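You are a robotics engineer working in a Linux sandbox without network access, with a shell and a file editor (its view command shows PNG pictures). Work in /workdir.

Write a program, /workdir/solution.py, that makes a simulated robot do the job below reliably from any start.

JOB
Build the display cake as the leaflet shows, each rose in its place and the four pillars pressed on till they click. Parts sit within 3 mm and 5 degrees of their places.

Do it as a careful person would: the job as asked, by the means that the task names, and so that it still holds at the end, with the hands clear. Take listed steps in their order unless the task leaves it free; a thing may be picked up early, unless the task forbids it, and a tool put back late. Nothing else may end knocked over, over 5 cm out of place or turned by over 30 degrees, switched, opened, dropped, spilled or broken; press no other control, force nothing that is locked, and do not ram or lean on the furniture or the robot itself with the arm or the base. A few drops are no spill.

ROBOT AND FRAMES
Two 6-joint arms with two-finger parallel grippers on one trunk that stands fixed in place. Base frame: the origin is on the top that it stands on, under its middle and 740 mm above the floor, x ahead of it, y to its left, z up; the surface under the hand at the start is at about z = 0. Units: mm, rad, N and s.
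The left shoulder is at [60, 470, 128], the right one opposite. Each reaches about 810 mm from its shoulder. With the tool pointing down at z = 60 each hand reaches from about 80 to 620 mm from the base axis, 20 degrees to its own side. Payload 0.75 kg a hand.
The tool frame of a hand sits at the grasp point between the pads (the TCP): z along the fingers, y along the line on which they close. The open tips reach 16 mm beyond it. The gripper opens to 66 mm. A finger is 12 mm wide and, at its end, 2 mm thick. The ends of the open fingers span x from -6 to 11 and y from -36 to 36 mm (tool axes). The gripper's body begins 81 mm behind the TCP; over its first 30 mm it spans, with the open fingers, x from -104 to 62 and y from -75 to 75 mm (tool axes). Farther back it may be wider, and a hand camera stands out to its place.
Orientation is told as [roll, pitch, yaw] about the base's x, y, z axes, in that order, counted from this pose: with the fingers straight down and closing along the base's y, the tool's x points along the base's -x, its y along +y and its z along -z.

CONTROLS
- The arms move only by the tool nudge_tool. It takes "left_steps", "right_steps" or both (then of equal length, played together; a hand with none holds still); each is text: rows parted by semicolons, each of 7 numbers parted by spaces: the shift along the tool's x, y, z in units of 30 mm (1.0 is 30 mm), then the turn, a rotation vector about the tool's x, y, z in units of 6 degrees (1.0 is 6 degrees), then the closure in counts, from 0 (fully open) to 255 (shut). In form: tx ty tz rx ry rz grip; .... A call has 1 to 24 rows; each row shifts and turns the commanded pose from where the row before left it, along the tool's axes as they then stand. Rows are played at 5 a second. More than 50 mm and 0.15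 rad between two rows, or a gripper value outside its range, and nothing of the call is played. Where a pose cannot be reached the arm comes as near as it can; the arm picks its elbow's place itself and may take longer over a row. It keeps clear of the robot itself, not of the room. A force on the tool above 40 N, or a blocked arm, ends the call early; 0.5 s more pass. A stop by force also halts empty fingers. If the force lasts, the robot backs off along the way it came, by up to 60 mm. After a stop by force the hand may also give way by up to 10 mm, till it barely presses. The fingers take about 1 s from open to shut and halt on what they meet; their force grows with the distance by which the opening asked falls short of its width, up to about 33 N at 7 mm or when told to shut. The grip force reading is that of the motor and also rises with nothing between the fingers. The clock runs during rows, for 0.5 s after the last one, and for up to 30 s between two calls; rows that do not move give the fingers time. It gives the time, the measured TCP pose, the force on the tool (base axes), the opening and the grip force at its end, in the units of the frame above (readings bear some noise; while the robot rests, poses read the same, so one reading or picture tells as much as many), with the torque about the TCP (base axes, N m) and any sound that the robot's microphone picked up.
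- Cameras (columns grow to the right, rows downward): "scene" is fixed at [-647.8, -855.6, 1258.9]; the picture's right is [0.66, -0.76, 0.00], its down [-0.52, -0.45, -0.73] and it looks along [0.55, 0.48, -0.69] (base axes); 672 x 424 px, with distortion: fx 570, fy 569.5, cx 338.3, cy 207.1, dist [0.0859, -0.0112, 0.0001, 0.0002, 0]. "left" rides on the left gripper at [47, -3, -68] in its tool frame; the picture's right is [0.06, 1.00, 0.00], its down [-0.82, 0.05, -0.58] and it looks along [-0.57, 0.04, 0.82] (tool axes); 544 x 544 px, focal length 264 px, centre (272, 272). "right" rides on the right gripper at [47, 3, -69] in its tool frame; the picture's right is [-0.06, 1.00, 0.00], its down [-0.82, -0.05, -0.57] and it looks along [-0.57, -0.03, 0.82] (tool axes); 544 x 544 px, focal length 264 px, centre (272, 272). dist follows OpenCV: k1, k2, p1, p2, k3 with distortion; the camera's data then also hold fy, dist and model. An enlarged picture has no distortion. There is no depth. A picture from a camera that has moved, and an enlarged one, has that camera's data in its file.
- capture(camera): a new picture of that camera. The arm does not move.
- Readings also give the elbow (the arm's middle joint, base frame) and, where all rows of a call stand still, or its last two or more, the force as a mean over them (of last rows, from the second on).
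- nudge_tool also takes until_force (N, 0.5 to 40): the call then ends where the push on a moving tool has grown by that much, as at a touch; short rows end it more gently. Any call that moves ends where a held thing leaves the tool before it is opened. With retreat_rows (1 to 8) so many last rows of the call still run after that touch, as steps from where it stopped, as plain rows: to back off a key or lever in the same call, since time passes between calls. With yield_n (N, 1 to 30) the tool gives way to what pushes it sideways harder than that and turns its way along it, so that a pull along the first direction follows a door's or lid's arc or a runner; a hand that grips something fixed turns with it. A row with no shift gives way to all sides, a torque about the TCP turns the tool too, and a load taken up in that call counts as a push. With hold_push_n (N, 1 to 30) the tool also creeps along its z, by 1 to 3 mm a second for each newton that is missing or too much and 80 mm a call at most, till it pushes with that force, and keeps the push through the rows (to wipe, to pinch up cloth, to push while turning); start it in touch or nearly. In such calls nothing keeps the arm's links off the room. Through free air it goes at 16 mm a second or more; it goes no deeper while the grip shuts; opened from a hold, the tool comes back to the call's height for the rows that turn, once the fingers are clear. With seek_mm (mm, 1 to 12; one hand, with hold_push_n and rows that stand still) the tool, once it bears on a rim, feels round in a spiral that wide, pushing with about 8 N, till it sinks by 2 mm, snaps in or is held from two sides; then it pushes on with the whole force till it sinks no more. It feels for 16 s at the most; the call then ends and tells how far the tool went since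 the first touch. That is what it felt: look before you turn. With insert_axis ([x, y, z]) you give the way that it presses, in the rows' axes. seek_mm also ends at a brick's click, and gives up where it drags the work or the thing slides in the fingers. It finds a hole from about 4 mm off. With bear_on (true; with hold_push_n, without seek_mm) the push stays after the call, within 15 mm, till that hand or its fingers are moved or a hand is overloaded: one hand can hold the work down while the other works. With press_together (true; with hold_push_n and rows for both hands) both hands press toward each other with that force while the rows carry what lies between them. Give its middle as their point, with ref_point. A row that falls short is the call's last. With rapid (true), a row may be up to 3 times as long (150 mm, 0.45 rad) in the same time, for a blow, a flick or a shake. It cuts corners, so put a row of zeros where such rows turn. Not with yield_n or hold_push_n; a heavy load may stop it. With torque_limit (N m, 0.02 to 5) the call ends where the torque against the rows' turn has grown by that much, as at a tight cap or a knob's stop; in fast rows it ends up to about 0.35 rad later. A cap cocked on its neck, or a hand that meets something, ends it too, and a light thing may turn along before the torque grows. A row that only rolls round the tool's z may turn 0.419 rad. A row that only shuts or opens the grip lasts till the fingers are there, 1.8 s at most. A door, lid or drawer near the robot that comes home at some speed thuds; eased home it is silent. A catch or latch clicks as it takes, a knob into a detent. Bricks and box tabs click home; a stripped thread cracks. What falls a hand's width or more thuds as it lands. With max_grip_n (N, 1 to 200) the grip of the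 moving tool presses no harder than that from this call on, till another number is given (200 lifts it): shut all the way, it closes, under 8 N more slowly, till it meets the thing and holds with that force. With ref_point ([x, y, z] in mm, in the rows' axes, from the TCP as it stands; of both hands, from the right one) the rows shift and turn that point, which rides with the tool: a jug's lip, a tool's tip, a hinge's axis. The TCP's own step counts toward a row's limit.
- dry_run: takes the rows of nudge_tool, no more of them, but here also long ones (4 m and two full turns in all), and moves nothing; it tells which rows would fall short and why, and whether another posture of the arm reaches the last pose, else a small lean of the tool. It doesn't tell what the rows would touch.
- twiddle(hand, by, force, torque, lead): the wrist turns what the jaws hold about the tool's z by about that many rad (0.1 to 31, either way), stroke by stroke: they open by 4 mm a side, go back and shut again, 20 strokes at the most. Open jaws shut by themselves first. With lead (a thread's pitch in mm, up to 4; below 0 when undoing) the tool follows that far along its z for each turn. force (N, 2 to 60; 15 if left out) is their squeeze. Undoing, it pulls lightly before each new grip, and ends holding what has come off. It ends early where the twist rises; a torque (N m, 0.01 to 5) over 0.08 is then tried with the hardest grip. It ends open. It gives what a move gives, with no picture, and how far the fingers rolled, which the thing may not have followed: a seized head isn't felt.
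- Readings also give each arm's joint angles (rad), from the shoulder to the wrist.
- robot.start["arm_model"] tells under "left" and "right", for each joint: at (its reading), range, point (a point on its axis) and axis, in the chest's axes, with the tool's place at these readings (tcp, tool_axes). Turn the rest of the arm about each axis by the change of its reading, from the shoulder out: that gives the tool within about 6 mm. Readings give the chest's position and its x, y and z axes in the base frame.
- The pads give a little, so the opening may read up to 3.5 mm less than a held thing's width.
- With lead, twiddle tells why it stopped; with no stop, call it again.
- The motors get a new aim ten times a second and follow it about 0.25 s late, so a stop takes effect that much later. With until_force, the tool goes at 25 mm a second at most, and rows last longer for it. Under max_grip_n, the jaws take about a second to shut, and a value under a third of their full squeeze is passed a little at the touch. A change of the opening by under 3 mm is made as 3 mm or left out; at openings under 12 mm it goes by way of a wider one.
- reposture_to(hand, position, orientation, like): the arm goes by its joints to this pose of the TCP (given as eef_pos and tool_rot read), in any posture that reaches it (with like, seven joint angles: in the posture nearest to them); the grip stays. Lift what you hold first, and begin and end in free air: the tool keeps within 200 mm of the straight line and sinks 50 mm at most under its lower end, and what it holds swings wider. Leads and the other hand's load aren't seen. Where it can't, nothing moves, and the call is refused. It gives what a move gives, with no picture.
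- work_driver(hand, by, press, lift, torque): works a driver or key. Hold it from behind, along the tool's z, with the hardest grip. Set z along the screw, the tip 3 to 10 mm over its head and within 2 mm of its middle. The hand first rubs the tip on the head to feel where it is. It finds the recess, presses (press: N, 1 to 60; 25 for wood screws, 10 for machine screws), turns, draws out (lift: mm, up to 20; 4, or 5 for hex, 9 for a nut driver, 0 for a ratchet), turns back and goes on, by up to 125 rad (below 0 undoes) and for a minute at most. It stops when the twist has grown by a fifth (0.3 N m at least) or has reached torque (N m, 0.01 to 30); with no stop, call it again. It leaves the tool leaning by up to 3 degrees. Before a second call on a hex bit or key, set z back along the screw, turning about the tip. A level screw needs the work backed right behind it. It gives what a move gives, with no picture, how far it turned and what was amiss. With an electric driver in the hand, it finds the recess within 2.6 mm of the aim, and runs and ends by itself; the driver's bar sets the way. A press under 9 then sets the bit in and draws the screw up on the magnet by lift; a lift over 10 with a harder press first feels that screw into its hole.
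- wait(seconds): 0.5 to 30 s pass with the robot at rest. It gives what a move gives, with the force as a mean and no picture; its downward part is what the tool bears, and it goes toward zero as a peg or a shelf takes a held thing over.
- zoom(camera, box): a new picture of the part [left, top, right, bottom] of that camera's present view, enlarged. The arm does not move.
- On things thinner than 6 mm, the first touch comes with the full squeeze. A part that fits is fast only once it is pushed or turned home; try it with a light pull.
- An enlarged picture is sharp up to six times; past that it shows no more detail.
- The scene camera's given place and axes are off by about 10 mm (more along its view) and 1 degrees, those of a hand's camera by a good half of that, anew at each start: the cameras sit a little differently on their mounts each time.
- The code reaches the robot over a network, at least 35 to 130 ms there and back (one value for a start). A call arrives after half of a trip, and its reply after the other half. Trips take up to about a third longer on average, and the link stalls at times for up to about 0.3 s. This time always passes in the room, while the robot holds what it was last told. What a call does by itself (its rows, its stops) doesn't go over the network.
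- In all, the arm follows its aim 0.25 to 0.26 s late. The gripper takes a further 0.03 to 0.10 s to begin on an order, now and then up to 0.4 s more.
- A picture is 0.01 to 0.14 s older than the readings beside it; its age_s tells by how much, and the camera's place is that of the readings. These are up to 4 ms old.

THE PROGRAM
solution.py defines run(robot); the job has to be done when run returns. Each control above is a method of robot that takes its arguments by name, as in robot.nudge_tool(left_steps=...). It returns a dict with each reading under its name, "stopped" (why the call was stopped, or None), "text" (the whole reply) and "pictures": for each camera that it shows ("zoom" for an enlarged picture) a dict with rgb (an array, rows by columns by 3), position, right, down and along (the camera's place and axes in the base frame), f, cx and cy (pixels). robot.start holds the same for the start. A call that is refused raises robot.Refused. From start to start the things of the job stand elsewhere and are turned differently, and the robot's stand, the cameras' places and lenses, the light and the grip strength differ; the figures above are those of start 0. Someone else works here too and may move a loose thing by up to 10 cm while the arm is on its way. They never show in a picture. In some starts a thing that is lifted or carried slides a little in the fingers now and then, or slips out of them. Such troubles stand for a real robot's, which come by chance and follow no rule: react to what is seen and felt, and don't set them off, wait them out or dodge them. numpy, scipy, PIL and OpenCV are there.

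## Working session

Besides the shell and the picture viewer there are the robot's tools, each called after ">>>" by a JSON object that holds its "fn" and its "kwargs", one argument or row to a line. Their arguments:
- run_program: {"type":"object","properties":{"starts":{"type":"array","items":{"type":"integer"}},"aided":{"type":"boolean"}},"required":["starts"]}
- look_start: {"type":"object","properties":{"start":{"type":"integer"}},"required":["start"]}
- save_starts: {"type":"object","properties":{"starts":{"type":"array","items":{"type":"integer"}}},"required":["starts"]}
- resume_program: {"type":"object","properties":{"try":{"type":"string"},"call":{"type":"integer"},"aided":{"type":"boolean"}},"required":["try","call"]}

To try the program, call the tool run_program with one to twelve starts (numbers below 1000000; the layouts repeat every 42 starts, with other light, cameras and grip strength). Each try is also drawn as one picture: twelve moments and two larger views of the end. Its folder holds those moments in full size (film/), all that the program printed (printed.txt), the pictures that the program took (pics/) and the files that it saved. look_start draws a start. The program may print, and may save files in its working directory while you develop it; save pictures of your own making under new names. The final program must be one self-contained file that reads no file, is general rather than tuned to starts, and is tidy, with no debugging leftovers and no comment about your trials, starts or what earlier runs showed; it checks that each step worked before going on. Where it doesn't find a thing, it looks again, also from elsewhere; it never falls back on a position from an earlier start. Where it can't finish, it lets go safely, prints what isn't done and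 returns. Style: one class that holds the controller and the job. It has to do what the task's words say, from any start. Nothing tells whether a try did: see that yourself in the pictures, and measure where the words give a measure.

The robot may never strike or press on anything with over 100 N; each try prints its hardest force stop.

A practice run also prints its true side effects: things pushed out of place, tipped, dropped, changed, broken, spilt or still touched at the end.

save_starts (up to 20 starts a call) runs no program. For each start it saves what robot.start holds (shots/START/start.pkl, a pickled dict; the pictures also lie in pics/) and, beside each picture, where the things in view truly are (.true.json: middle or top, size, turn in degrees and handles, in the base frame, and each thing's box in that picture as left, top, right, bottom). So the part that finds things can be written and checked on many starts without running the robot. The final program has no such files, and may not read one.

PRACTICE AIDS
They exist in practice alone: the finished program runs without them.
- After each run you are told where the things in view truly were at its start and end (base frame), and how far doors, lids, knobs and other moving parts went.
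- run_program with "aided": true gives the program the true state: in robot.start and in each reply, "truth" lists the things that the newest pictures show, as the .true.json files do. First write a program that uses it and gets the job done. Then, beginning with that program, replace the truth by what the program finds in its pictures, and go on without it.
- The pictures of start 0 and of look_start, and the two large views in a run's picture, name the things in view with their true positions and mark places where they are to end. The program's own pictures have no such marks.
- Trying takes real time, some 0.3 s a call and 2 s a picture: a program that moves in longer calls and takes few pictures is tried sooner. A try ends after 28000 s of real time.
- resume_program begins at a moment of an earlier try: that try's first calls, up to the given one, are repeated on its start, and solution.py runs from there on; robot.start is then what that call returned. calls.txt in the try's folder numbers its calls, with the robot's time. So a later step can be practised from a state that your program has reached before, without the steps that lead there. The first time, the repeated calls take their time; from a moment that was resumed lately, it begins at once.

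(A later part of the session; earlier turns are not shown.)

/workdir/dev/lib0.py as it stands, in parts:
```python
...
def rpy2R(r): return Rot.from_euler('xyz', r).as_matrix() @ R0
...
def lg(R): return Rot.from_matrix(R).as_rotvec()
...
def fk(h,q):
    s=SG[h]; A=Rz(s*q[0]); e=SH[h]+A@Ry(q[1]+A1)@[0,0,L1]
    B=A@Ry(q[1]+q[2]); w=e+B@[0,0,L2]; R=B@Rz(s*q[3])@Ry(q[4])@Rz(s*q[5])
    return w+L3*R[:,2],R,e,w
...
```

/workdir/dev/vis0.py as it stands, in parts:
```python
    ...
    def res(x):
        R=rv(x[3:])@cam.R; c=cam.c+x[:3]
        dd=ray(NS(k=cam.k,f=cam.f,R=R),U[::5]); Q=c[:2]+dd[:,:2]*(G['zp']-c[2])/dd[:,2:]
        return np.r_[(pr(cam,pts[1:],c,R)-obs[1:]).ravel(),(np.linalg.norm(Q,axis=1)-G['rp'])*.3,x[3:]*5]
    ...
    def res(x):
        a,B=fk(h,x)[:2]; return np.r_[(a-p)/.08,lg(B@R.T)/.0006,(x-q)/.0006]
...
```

View /workdir/start0/pics/000_scene.png

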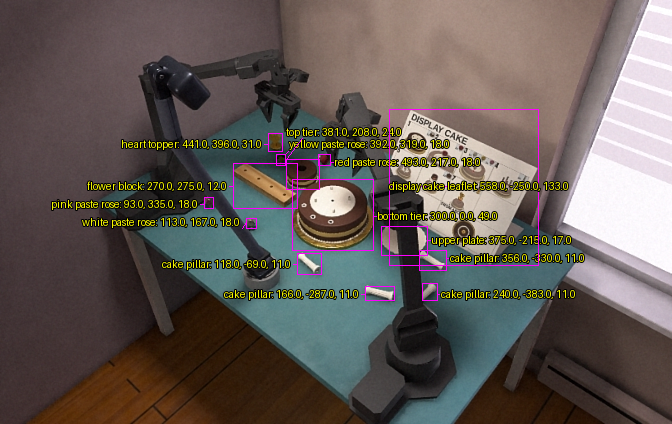

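```bash
cd /workdir/dev; cat > t5.py <<'E'
from vis0 import *
log=pickle.load(open('/workdir/runs/011_start2/res.pkl','rb'))
np.set_printoptions(precision=1,suppress=True,linewidth=200)
for h,L in log:
    print(h)
    q0=L[-1][0]; p0,R0_=fk(h,q0)[:2]
    for q,r,r2 in L:
        pc,Rc=fk(h,q)[:2]; p=np.array(r[h+'_eef_pos']); R=rpy2R(r[h+'_tool_rot'])
        print(pc-p0,p-p0,'err',p-pc,lg(Rc.T@R)*1000,'F',r[h+'_contact_force'], np.array(r2[h+'_eef_pos'])-p if r2 else '', r['clock'])
E
python t5.py | cut -c1-150
```

```text
right
[-1.1  1.9 -0.6] [0.2 0.5 0.7] err [ 1.3 -1.4  1.3] [ 7.  -3.7 -1.3] F [-0.9, -0.5, 0.5]  7.8
[-2.2  3.9 -1.3] [-2.1  1.8  0.7] err [ 0.1 -2.1  2. ] [ 6.4 -5.9 -2. ] F [-0.4, -1.1, 0.1]  8.6
[-3.3  5.8 -1.9] [-3.6  2.6 -1.2] err [-0.3 -3.2  0.7] [ 7.5  2.8 -3.9] F [-2.2, -4.8, -1.0]  9.4
[-4.5  7.8 -2.6] [-4.7  3.8 -2.3] err [-0.2 -4.   0.3] [ 5.1  0.3 -0.2] F [-2.8, -4.0, 0.0]  10.2
[-5.6  9.7 -3.2] [-6.4  6.4 -2.2] err [-0.8 -3.3  1. ] [ 5.3  0.9 -2.8] F [-3.3, -4.7, -1.0]  10.9
[-6.8 11.6 -3.9] [-7.5  8.1 -3.2] err [-0.7 -3.5  0.7] [ 7.6  0.4 -5.3] F [-2.7, -4.5, -1.7] [0.  0.4 0.5] 11.7
[-5.6  9.7 -3.2] [-7.8  8.8 -2.8] err [-2.2 -0.9  0.4] [ 2.4  4.8 -0.4] F [0.0, -0.5, -1.3]  15.1
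[-4.5  7.8 -2.6] [-6.7  8.9 -2.4] err [-2.2  1.1  0.2] [0.1 4.2 2.1] F [1.6, 3.4, 0.5]  15.9
[-3.3  5.8 -1.9] [-4.8  7.5 -3.2] err [-1.5  1.7 -1.3] [-0.9  5.6  2. ] F [2.2, 4.2, 0.3]  16.7
[-2.2  3.9 -1.3] [-3.8  6.2 -5.1] err [-1.6  2.3 -3.8] [ 3.7  8.1 -2.5] F [2.8, 4.4, 1.0]  17.4
[-1.1  1.9 -0.6] [-1.8  3.9 -6.9] err [-0.7  2.  -6.3] [ 1.3 11.3 -1.9] F [2.1, 4.9, -0.2]  18.2
[0. 0. 0.] [-1.5  2.1 -5.7] err [-1.5  2.1 -5.7] [ 0.7 12.4  3.8] F [3.3, 5.0, -0.2] [ 0.  -0.6  0.6] 19.1
[ 1.1 -1.9  0.6] [ 0.4  0.3 -5.1] err [-0.7  2.2 -5.7] [-3.  13.4  0.2] F [3.1, 4.6, 0.4]  22.4
[ 2.1 -3.9  1.3] [ 1.  -1.5 -4.7] err [-1.1  2.4 -6. ] [-2.8 16.4  1.6] F [3.0, 5.7, 0.6]  23.2
[ 3.2 -5.8  1.9] [ 1.7 -3.7 -4.5] err [-1.5  2.1 -6.4] [-1.  12.1 -3.2] F [3.5, 5.2, -0.9]  24.0
[ 4.2 -7.8  2.5] [ 3.9 -5.5 -2.2] err [-0.3  2.3 -4.7] [-0.9 10.9 -1.6] F [2.5, 4.8, -0.7]  24.8
[ 5.2 -9.8  3.1] [ 4.9 -9.3 -2.2] err [-0.3  0.5 -5.3] [-1.4 14.6 -0.9] F [2.4, 5.0, 0.5]  25.6
[  6.2 -11.7   3.7] [ 5.1 -9.8 -2. ] err [-1.1  1.9 -5.7] [-4.3 17.5  5.6] F [2.0, 4.7, 0.4] [ 0.5 -1.2  0.4] 26.4
[ 5.2 -9.8  3.1] [  5.8 -10.6  -0.9] err [ 0.6 -0.8 -4. ] [ 3.   8.4 -4.1] F [0.9, 3.0, 0.2]  29.8
[ 4.2 -7.8  2.5] [  4.5 -10.2  -1.2] err [ 0.3 -2.4 -3.7] [ 5.3  7.8 -4.3] F [0.5, 0.0, -1.4]  30.5
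[ 3.2 -5.8  1.9] [ 2.2 -8.6 -0.8] err [-1.  -2.8 -2.7] [ 3.8  4.  -5.1] F [-1.9, -2.5, -2.2]  31.4
[ 2.1 -3.9  1.3] [ 0.5 -6.8  1.4] err [-1.6 -2.9  0.1] [-0.6  2.4 -1. ] F [-2.3, -3.2, -0.1]  32.2
[ 1.1 -1.9  0.6] [ 0.  -5.5  0.8] err [-1.1 -3.6  0.2] [ 4.   1.4 -4.7] F [-2.0, -3.7, -1.1]  33.0
[0. 0. 0.] [-1. -4.  0.] err [-1. -4.  0.] [ 1.5  0.4 -0.5] F [-2.5, -4.0, -2.4] [0.  0.5 0.5] 33.8
right
[0.1 1.8 0.4] [-1.4  0.9 -0.7] err [-1.5 -0.9 -1.1] [-7.7 -8.7 -0.7] F [-0.6, -0.3, -0.7]  42.0
[0.1 3.6 0.8] [-2.7  1.2 -0.9] err [-2.8 -2.4 -1.7] [-3.9 -6.9 -4.8] F [-1.8, -1.1, -2.0]  42.7
[0.2 5.4 1.3] [-2.7  3.  -0.2] err [-2.9 -2.4 -1.5] [-0.7 -8.2 -0.1] F [-3.1, -2.9, -1.8]  43.6
[0.2 7.2 1.7] [-3.2  5.2  0.4] err [-3.4 -2.  -1.3] [-9.  -6.5 -4.2] F [-2.4, -1.5, -0.1]  44.4
[0.3 9.  2.1] [-2.4  6.9  1. ] err [-2.7 -2.1 -1.1] [-7.5 -3.1  3.7] F [-1.8, -1.2, -1.7]  45.2
[ 0.3 10.8  2.5] [-1.7  8.1  1.9] err [-2.  -2.7 -0.6] [-4.8 -7.4 -0.4] F [-2.2, -2.0, -1.7] [0.3 0.4 0.3] 46.0
[0.3 9.  2.1] [-1.3  8.6  2.3] err [-1.6 -0.4  0.2] [-10.4  -4.1   3.7] F [-1.2, -0.3, -1.1]  49.4
[0.2 7.2 1.7] [-0.4  8.   2.2] err [-0.6  0.8  0.5] [-12.1  -2.8   7.8] F [1.4, 1.3, 0.6]  50.1
[0.2 5.4 1.3] [0.6 7.1 1.8] err [0.4 1.7 0.5] [-10.9  -6.3   4.8] F [3.0, 1.7, 0.7]  50.9
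[0.1 3.6 0.8] [0.9 6.1 1.9] err [0.8 2.5 1.1] [-12.9  -3.    7. ] F [2.4, 1.7, 0.4]  51.7
[0.1 1.8 0.4] [0.5 3.5 0.8] err [0.4 1.7 0.4] [-8.8 -4.7  4.3] F [3.7, 2.1, 1.7]  52.5
[0. 0. 0.] [0.1 1.5 1. ] err [0.1 1.5 1. ] [-11.4  -3.5   3.5] F [4.1, 2.7, 1.2] [-0.3 -0.3 -0.2] 53.3
[-0.1 -1.8 -0.4] [ 0.1 -0.1 -0.2] err [0.2 1.7 0.2] [-7.2 -3.3  1.8] F [3.1, 2.1, 1.3]  56.9
[-0.2 -3.6 -0.9] [ 0.2 -1.1  0.1] err [0.4 2.5 1. ] [-11.4  -2.2   3.1] F [2.8, 2.1, 0.4]  57.8
[-0.3 -5.3 -1.3] [ 0.3 -3.6 -0.6] err [0.6 1.7 0.7] [-7.6 -3.1  5.4] F [3.2, 1.5, 1.5]  58.6
[-0.4 -7.1 -1.7] [-0.1 -5.8 -1.6] err [0.3 1.3 0.1] [-10.2  -1.1  -0.1] F [3.6, 1.7, 1.2]  59.4
[-0.5 -8.8 -2.2] [-0.3 -7.1 -1.5] err [0.2 1.7 0.7] [-13.   -2.1   4.2] F [3.1, 2.1, 0.6]  60.2
[ -0.6 -10.6  -2.6] [-0.8 -9.2 -2.5] err [-0.2  1.4  0.1] [-8.7 -4.2  3.7] F [2.8, 1.7, 0.8] [-0.3 -0.2 -0.2] 61.0
[-0.5 -8.8 -2.2] [-1.5 -8.9 -2.8] err [-1.  -0.1 -0.6] [-8.9 -7.2 -0.6] F [1.5, 0.5, 0.3]  64.4
[-0.4 -7.1 -1.7] [-2.2 -8.9 -2.7] err [-1.8 -1.8 -1. ] [-5.3 -3.1  4.8] F [-2.0, -1.4, -1.7]  65.2
[-0.3 -5.3 -1.3] [-2.5 -6.6 -2.7] err [-2.2 -1.3 -1.4] [-4.1 -4.1  2.5] F [-3.1, -1.3, -0.5]  66.0
[-0.2 -3.6 -0.9] [-1.9 -5.6 -1.9] err [-1.7 -2.  -1. ] [-4.  -9.2  0.2] F [-2.8, -2.2, -0.5]  66.7
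[-0.1 -1.8 -0.4] [-2.3 -3.3 -2.3] err [-2.2 -1.5 -1.9] [-1.6 -5.3 -6. ] F [-2.0, -2.1, -1.6]  67.5
[0. 0. 0.] [-2.1 -0.7 -1.2] err [-2.1 -0.7 -1.2] [-5.6 -3.5 -3.4] F [-2.7, -1.5, -1.8] [0.2 0.4 0.1] 68.3
left
[-1.1 -1.9 -0.6] [ 0.5 -1.2  2.7] err [1.6 0.7 3.3] [-3.6 -6.7  7.6] F [-1.1, 0.8, 1.2]  79.7
[-2.2 -3.9 -1.3] [-1.5 -1.9 -1.3] err [ 0.7  2.  -0. ] [-3.9  2.1  5.4] F [-2.5, 2.5, -1.5]  80.5
[-3.3 -5.8 -1.9] [-2.6 -3.2 -2.5] err [ 0.7  2.6 -0.6] [-4.1  2.8  5.3] F [-3.0, 3.6, -0.1]  81.3
[-4.5 -7.8 -2.6] [-4.2 -5.1 -2.8] err [ 0.3  2.7 -0.2] [-2.3  1.4  3. ] F [-1.8, 2.9, -0.1]  82.2
[-5.6 -9.7 -3.2] [-5.5 -7.1 -2.8] err [0.1 2.6 0.4] [-7.6  0.   5.7] F [-1.2, 4.4, -1.2]  83.0
[ -6.8 -11.6  -3.9] [-6.4 -8.2 -3.5] err [0.4 3.4 0.4] [-4.2  2.  -2.7] F [-2.0, 4.6, -1.6] [-0.3 -0.9 -0.7] 83.7
[-5.6 -9.7 -3.2] [-6.5 -9.4 -3.9] err [-0.9  0.3 -0.7] [-1.4  4.9  2.6] F [0.4, -0.5, 0.5]  87.1
[-4.5 -7.8 -2.6] [-5.9 -8.9 -4.6] err [-1.4 -1.1 -2. ] [-0.2  6.5  5. ] F [1.3, -2.1, 1.8]  87.9
[-3.3 -5.8 -1.9] [-4.3 -7.9 -4.8] err [-1.  -2.1 -2.9] [0.7 9.9 8. ] F [0.5, -2.4, 1.3]  88.9
[-2.2 -3.9 -1.3] [-2.9 -5.8 -7.5] err [-0.7 -1.9 -6.2] [ 5.3 15.1  2.3] F [1.7, -4.5, -0.1]  89.7
[-1.1 -1.9 -0.6] [-1.9 -4.4 -7.5] err [-0.8 -2.5 -6.9] [ 2.3 16.3  7.6] F [3.3, -4.0, -0.4]  90.5
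[0. 0. 0.] [-1.5 -2.4 -8.1] err [-1.5 -2.4 -8.1] [ 1.8 21.4 -0.2] F [2.5, -4.7, 0.4] [-0.2  0.8  0.2] 91.3
[1.1 1.9 0.6] [ 0.5  0.1 -7.1] err [-0.6 -1.8 -7.7] [ 1.  15.4 -0.1] F [1.9, -4.9, 0.4]  94.6
[2.1 3.9 1.3] [ 1.8  1.8 -5.7] err [-0.3 -2.1 -7. ] [ 0.3 16.3  2. ] F [2.6, -5.3, 0.2]  95.4
[3.2 5.8 1.9] [ 3.3  4.4 -6.3] err [ 0.1 -1.4 -8.2] [ 2.  19.1  3.5] F [3.1, -4.4, 0.0]  96.2
[4.2 7.8 2.5] [ 3.7  5.7 -5.5] err [-0.5 -2.1 -8. ] [ 5.  15.  -1.1] F [2.6, -5.3, -0.9]  97.0
[5.2 9.8 3.1] [ 5.3  7.2 -3.7] err [ 0.1 -2.6 -6.8] [ 3.9 17.5  2.4] F [2.3, -5.1, -0.4]  98.0
[ 6.2 11.7  3.7] [ 6.4  9.8 -3.4] err [ 0.2 -1.9 -7.1] [ 6.8 20.1  0.9] F [3.7, -4.9, 0.0] [-0.1  0.5  0.5] 98.8
[5.2 9.8 3.1] [ 6.3 10.6 -2.9] err [ 1.1  0.8 -6. ] [-1.3 15.4  5.2] F [1.6, -1.4, -0.9]  102.2
[4.2 7.8 2.5] [ 4.8  9.6 -2.9] err [ 0.6  1.8 -5.4] [-2.9 12.7  6. ] F [0.2, -0.4, -2.5]  103.0
[3.2 5.8 1.9] [ 3.3  8.8 -2.5] err [ 0.1  3.  -4.4] [-4.4  9.   6.7] F [-0.4, 0.6, -0.6]  103.8
[2.1 3.9 1.3] [ 1.9  7.5 -1.2] err [-0.2  3.6 -2.5] [-3.3  8.2  8.2] F [-1.2, 2.0, -1.3]  104.5
[1.1 1.9 0.6] [0.6 5.5 0.7] err [-0.5  3.6  0.1] [-7.4  3.5 -1.7] F [-2.1, 3.1, -1.3]  105.3
[0. 0. 0.] [-1.   2.9 -0.1] err [-1.   2.9 -0.1] [ 1.2 -0.6  6.2] F [-1.8, 2.4, -1.4] [ 1.5 -0.5  0.1] 106.1
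```

```bash
cd /workdir; cat dev/sheet.py; cd runs/006_start0; python ../../dev/sheet.py /workdir/v/a.png 3 544 red_top.png red_side.png yel_side.png pil_top.png pil_a.png pil_b.png; python ../../dev/sheet.py /workdir/v/b.png 3 544 plate_top.png plate_side.png cake_side.png heart_top.png heart_side.png tier_side.png; cat ../../shots/0/pics/000_scene.true.json 2>/dev/null | head -c 3000; ls ../../shots/0 ../../shots/0/pics
```

```text
import sys
from PIL import Image, ImageDraw
def sheet(files,out,cols=3,size=None):
    ims=[Image.open(f).convert('RGB') for f in files]
    if size: ims=[im.resize((size,int(size*im.height/im.width)),Image.LANCZOS) for im in ims]
    w=max(i.width for i in ims); h=max(i.height for i in ims)
    W=Image.new('RGB',(w*min(cols,len(ims)),h*((len(ims)+cols-1)//cols)))
    for i,(im,f) in enumerate(zip(ims,files)):
        ImageDraw.Draw(im).text((3,3),f.split('/')[-1][:-4],fill=(255,0,255))
        W.paste(im,((i%cols)*w,(i//cols)*h))
    W.save(out)
if __name__=='__main__':
    sheet(sys.argv[4:],sys.argv[1],int(sys.argv[2]),int(sys.argv[3]) or None)
{"time_s": 0.0, "things": [{"name": "bottom tier", "centre": [300.0, 0.0, 49.0], "size": [250.0, 246.0, 98.0], "yaw": -90.0, "tilt": 0, "foot_top_z": [0.0, 98.0], "box": [292, 179, 373, 250]}, {"name": "red paste rose", "centre": [493.0, 217.0, 18.0], "size": [37.0, 37.0, 43.0], "yaw": -178.0, "tilt": 90, "foot_top_z": [-6.0, 43.0], "box": [318, 154, 330, 165]}, {"name": "pink paste rose", "centre": [93.0, 335.0, 18.0], "size": [28.0, 28.0, 36.0], "yaw": 123.0, "tilt": 0, "foot_top_z": [0.0, 36.0], "box": [204, 197, 213, 208]}, {"name": "yellow paste rose", "centre": [392.0, 319.0, 18.0], "size": [28.0, 28.0, 36.0], "yaw": 120.0, "tilt": 0, "foot_top_z": [0.0, 36.0], "box": [276, 154, 285, 165]},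 {"name": "white paste rose", "centre": [113.0, 167.0, 18.0], "size": [28.0, 28.0, 36.0], "yaw": 11.0, "tilt": 0, "foot_top_z": [0.0, 36.0], "box": [246, 218, 256, 228]}, {"name": "upper plate", "centre": [375.0, -215.0, 17.0], "size": [134.0, 134.0, 34.0], "yaw": -90.0, "tilt": 0, "foot_top_z": [0.0, 34.0], "box": [381, 226, 427, 255]}, {"name": "top tier", "centre": [381.0, 208.0, 24.0], "size": [100.0, 100.0, 48.0], "yaw": -85.0, "tilt": 0, "foot_top_z": [0.0, 48.0], "box": [286, 159, 319, 189]}, {"name": "heart topper", "centre": [441.0, 396.0, 31.0], "size": [45.0, 42.0, 62.0], "yaw": -65.0, "tilt": 0, "foot_top_z": [0.0, 62.0], "box": [268, 133, 282, 151]}, {"name": "cake pillar", "centre": [118.0, -69.0, 11.0], "size": [24.0, 24.0, 75.0], "yaw": 83.0, "tilt": 91, "foot_top_z": [-1.0, 24.0], "box": [297, 253, 321, 274]}, {"name": "cake pillar", "centre": [356.0, -330.0, 11.0], "size": [24.0, 24.0, 75.0], "yaw": -90.0, "tilt": 91, "foot_top_z": [-1.0, 24.0], "box": [419, 250, 446, 270]}, {"name": "cake pillar", "centre": [240.0, -383.0, 11.0], "size": [24.0, 24.0, 75.0], "yaw": 177.0, "tilt": 91, "foot_top_z": [-1.0, 24.0], "box": [422, 283, 437, 300]}, {"name": "cake pillar", "centre": [166.0, -287.0, 11.0], "size": [24.0, 24.0, 75.0], "yaw": 112.0, "tilt": 91, "foot_top_z": [-1.0, 24.0], "box": [365, 286, 394, 300]}, {"name": "flower block", "centre": [270.0, 275.0, 12.0], "size": [240.0, 56.0, 24.0], "yaw": -90.0, "tilt": 0, "foot_top_z": [0.0, 24.0], "box": [233, 163, 297, 208]}, {"name": "display cake leaflet", "centre": [558.0, -250.0, 133.0], "size": [420.0, 193.0, 265.0], "yaw": -91.0, "tilt": 0, "foot_top_z": [0.0, 265.0], "box": [389, 109, 538, 265]}]}../../shots/0:
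pics
start.pkl

../../shots/0/pics:
000_left.json
000_left.png
000_left.true.json
000_right.json
000_right.png
000_right.true.json
000_scene.json
000_scene.png
000_scene.true.json
```

View /workdir/v/a.png

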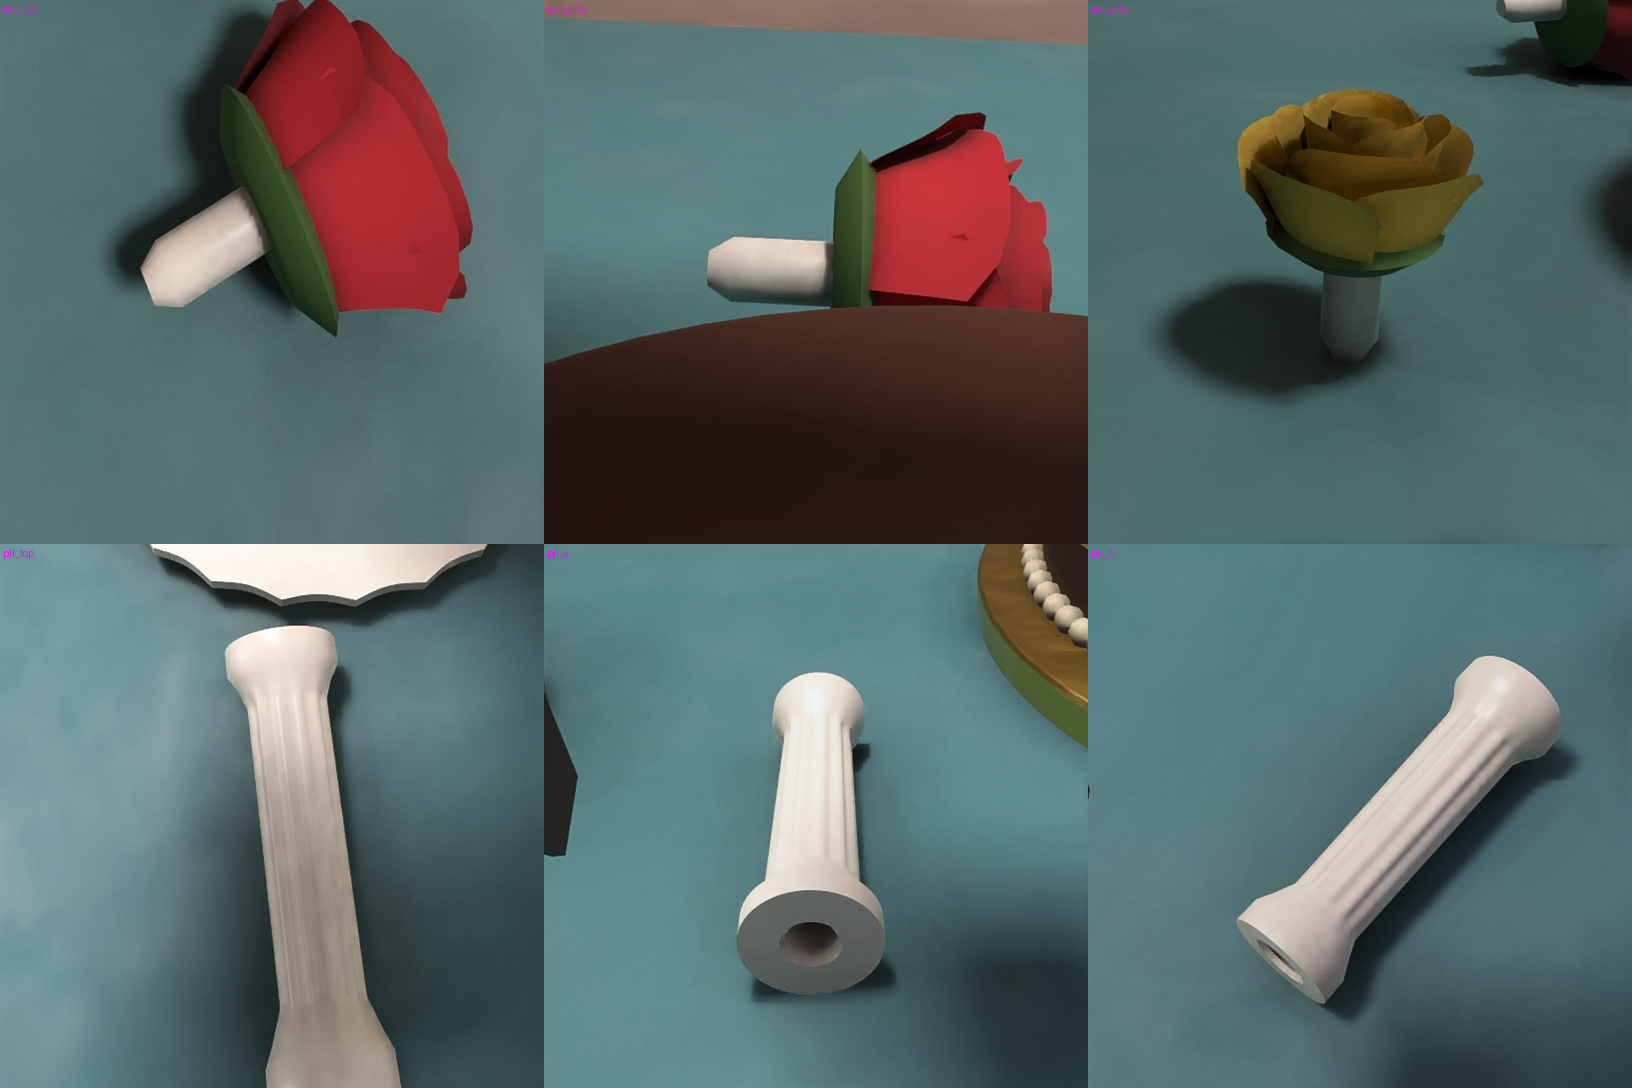

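View /workdir/v/b.png

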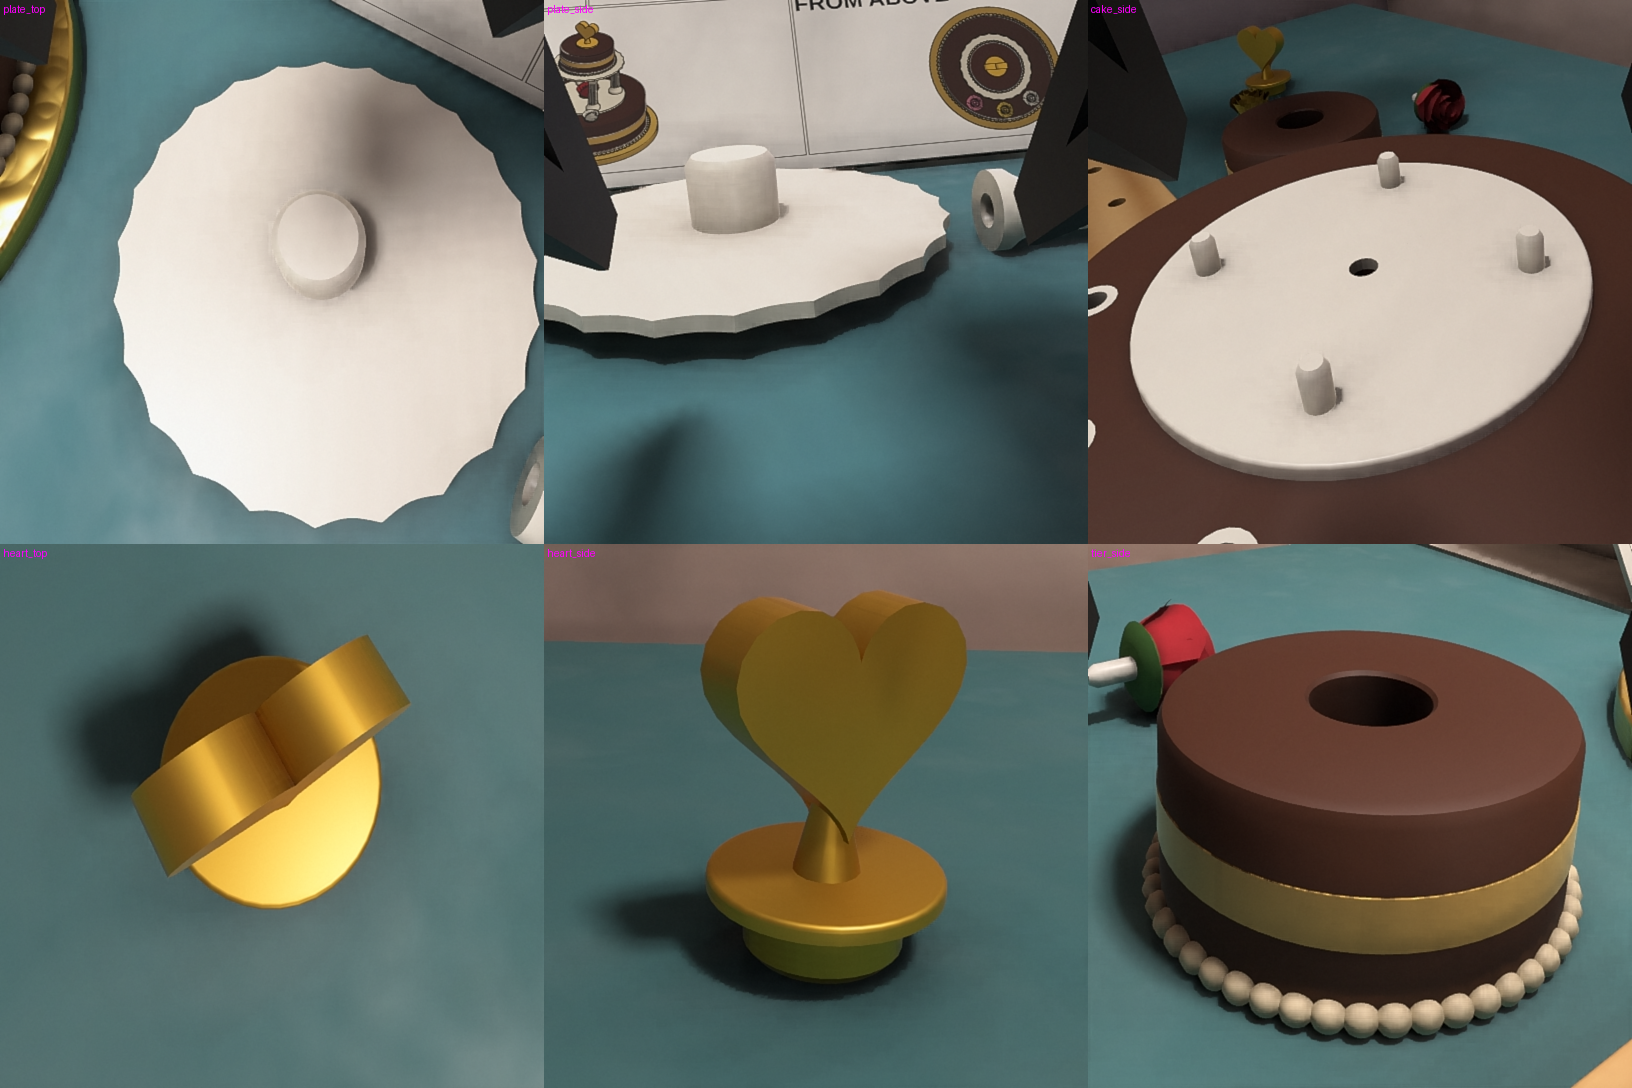

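```bash
cd /workdir; python - <<'E'
import pickle,json,numpy as np,collections
S=collections.defaultdict(set)
for k in range(20):
    s=pickle.load(open(f'shots/{k}/start.pkl','rb'))
    print(k,[(c,round(p['f'],1),round(p['cx'],1),p['rgb'].shape[:2],'dist' in p) for c,p in s['pictures'].items()],s['left_eef_pos'],s['right_eef_pos'],s['chest position'])
    try:
        for t in json.load(open(f'shots/{k}/pics/000_scene.true.json'))['things']: S[t['name']].add(tuple(t['size']))
    except Exception as e: pass
print(dict(S)); print(s.keys()); print(s['pictures']['left'].keys())
E
ls runs/007_start0; cd runs/007_start0;  python ../../dev/sheet.py /workdir/v/a.png 4 420 $(ls grip*.png fing*.png)
```

```text
0 [('scene', 570.0, 338.3, (424, 672), True), ('right', 264.4, 272.0, (544, 544), False), ('left', 264.4, 272.0, (544, 544), False)] [292.2, 199.4, 281.4] [279.9, -71.1, 273.2] [0.0, 0.2, 127.9]
1 [('scene', 570.0, 338.3, (424, 672), True), ('right', 264.4, 272.0, (544, 544), False), ('left', 264.4, 272.0, (544, 544), False)] [270.6, 100.1, 289.9] [328.4, -129.2, 243.0] [-0.2, 0.0, 127.9]
2 [('scene', 524.2, 338.3, (424, 672), True), ('right', 264.4, 272.0, (544, 544), False), ('left', 264.4, 272.0, (544, 544), False)] [311.5, 166.5, 244.0] [345.7, -72.9, 242.3] [-0.1, -0.1, 128.0]
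3 [('scene', 570.0, 338.3, (424, 672), True), ('right', 264.4, 272.0, (544, 544), False), ('left', 264.4, 272.0, (544, 544), False)] [314.2, 160.5, 243.7] [318.5, -152.7, 277.4] [0.1, 0.0, 128.0]
4 [('scene', 513.7, 338.3, (424, 672), True), ('right', 264.4, 272.0, (544, 544), False), ('left', 264.4, 272.0, (544, 544), False)] [309.0, 170.8, 243.8] [279.8, -72.3, 263.7] [0.1, -0.1, 128.1]
5 [('scene', 491.7, 338.3, (424, 672), True), ('right', 264.4, 272.0, (544, 544), False), ('left', 264.4, 272.0, (544, 544), False)] [330.7, 123.7, 266.5] [320.4, -148.0, 243.8] [0.1, -0.0, 128.2]
6 [('scene', 570.0, 338.3, (424, 672), True), ('right', 264.4, 272.0, (544, 544), False), ('left', 264.4, 272.0, (544, 544), False)] [339.2, 97.3, 243.0] [322.3, -144.1, 283.7] [0.0, -0.1, 128.1]
7 [('scene', 475.7, 338.3, (424, 672), True), ('right', 264.4, 272.0, (544, 544), False), ('left', 264.4, 272.0, (544, 544), False)] [307.3, 174.4, 265.0] [319.8, -148.8, 243.7] [-0.1, -0.1, 128.0]
8 [('scene', 471.4, 338.3, (424, 672), True), ('right', 264.4, 272.0, (544, 544), False), ('left', 264.4, 272.0, (544, 544), False)] [346.6, 66.5, 242.4] [309.0, -171.1, 243.7] [0.2, -0.1, 128.0]
9 [('scene', 457.4, 338.3, (424, 672), True), ('right', 264.4, 272.0, (544, 544), False), ('left', 264.4, 272.0, (544, 544), False)] [326.3, 134.5, 243.7] [320.8, -146.7, 244.0] [-0.0, -0.1, 128.1]
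10 [('scene', 447.5, 338.3, (424, 672), True), ('right', 264.4, 272.0, (544, 544), False), ('left', 264.4, 272.0, (544, 544), False)] [318.4, 152.4, 267.4] [343.3, -81.5, 243.1] [-0.1, 0.0, 128.0]
11 [('scene', 570.0, 338.3, (424, 672), True), ('right', 264.4, 272.0, (544, 544), False), ('left', 264.4, 272.0, (544, 544), False)] [313.0, 163.0, 243.8] [344.8, -74.3, 242.5] [0.1, -0.0, 128.2]
12 [('scene', 570.0, 338.3, (424, 672), True), ('right', 264.4, 272.0, (544, 544), False), ('left', 264.4, 272.0, (544, 544), False)] [353.4, 222.8, 244.3] [274.4, -91.4, 276.2] [-0.0, 0.1, 128.1]
13 [('scene', 372.7, 338.3, (424, 672), True), ('right', 264.4, 272.0, (544, 544), False), ('left', 264.4, 272.0, (544, 544), False)] [309.9, 169.2, 292.4] [332.5, -117.4, 243.4] [-0.2, -0.1, 127.8]
14 [('scene', 570.0, 338.3, (424, 672), True), ('right', 264.4, 272.0, (544, 544), False), ('left', 264.4, 272.0, (544, 544), False)] [327.5, 130.4, 243.3] [316.4, -155.3, 244.2] [0.0, -0.0, 127.8]
15 [('scene', 536.8, 338.3, (424, 672), True), ('right', 264.4, 272.0, (544, 544), False), ('left', 264.4, 272.0, (544, 544), False)] [313.0, 163.2, 244.1] [332.7, -116.0, 243.2] [-0.0, -0.2, 127.9]
16 [('scene', 407.2, 338.3, (424, 672), True), ('right', 264.4, 272.0, (544, 544), False), ('left', 264.4, 272.0, (544, 544), False)] [322.4, 143.9, 282.0] [335.1, -112.0, 242.9] [-0.0, -0.1, 127.9]
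17 [('scene', 570.0, 338.3, (424, 672), True), ('right', 264.4, 272.0, (544, 544), False), ('left', 264.4, 272.0, (544, 544), False)] [330.0, 122.8, 243.8] [304.4, -178.4, 243.7] [0.1, 0.0, 128.1]
18 [('scene', 570.0, 338.3, (424, 672), True), ('right', 264.4, 272.0, (544, 544), False), ('left', 264.4, 272.0, (544, 544), False)] [268.9, 105.6, 286.0] [320.4, -147.8, 243.6] [0.1, 0.2, 127.9]
19 [('scene', 452.8, 338.3, (424, 672), True), ('right', 264.4, 272.0, (544, 544), False), ('left', 264.4, 272.0, (544, 544), False)] [325.7, 134.3, 243.4] [323.7, -139.3, 243.3] [0.1, 0.1, 127.9]
{'bottom tier': {(250.0, 246.0, 98.0)}, 'red paste rose': {(37.0, 37.0, 43.0)}, 'pink paste rose': {(28.0, 28.0, 36.0)}, 'yellow paste rose': {(28.0, 28.0, 36.0)}, 'white paste rose': {(28.0, 28.0, 36.0)}, 'upper plate': {(134.0, 134.0, 34.0)}, 'top tier': {(100.0, 100.0, 48.0)}, 'heart topper': {(45.0, 42.0, 62.0)}, 'cake pillar': {(24.0, 24.0, 75.0)}, 'flower block': {(240.0, 56.0, 24.0)}, 'display cake leaflet': {(420.0, 193.0, 265.0)}}
dict_keys(['stopped', 'text', 'clock', 'left_eef_pos', 'left_tool_rot', 'left_contact_force', 'left_moment', 'left_opening', 'left_gripper_force', 'left_joint angles', 'left_elbow', 'right_eef_pos', 'right_tool_rot', 'right_contact_force', 'right_moment', 'right_opening', 'right_gripper_force', 'right_joint angles', 'right_elbow', 'chest position', 'chest axes', 'pictures', 'arm_model'])
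dict_keys(['position', 'right', 'down', 'along', 'f', 'cx', 'cy', 'age_s', 'rgb'])
calls.txt
film
film.png
fing0.pkl
fing0.png
fing1.pkl
fing1.png
fing2.pkl
fing2.png
fing3.pkl
fing3.png
grip0.pkl
grip0.png
grip1.pkl
grip1.png
grip2.pkl
grip2.png
grip3.pkl
grip3.png
pics
printed.txt
solution.py
```

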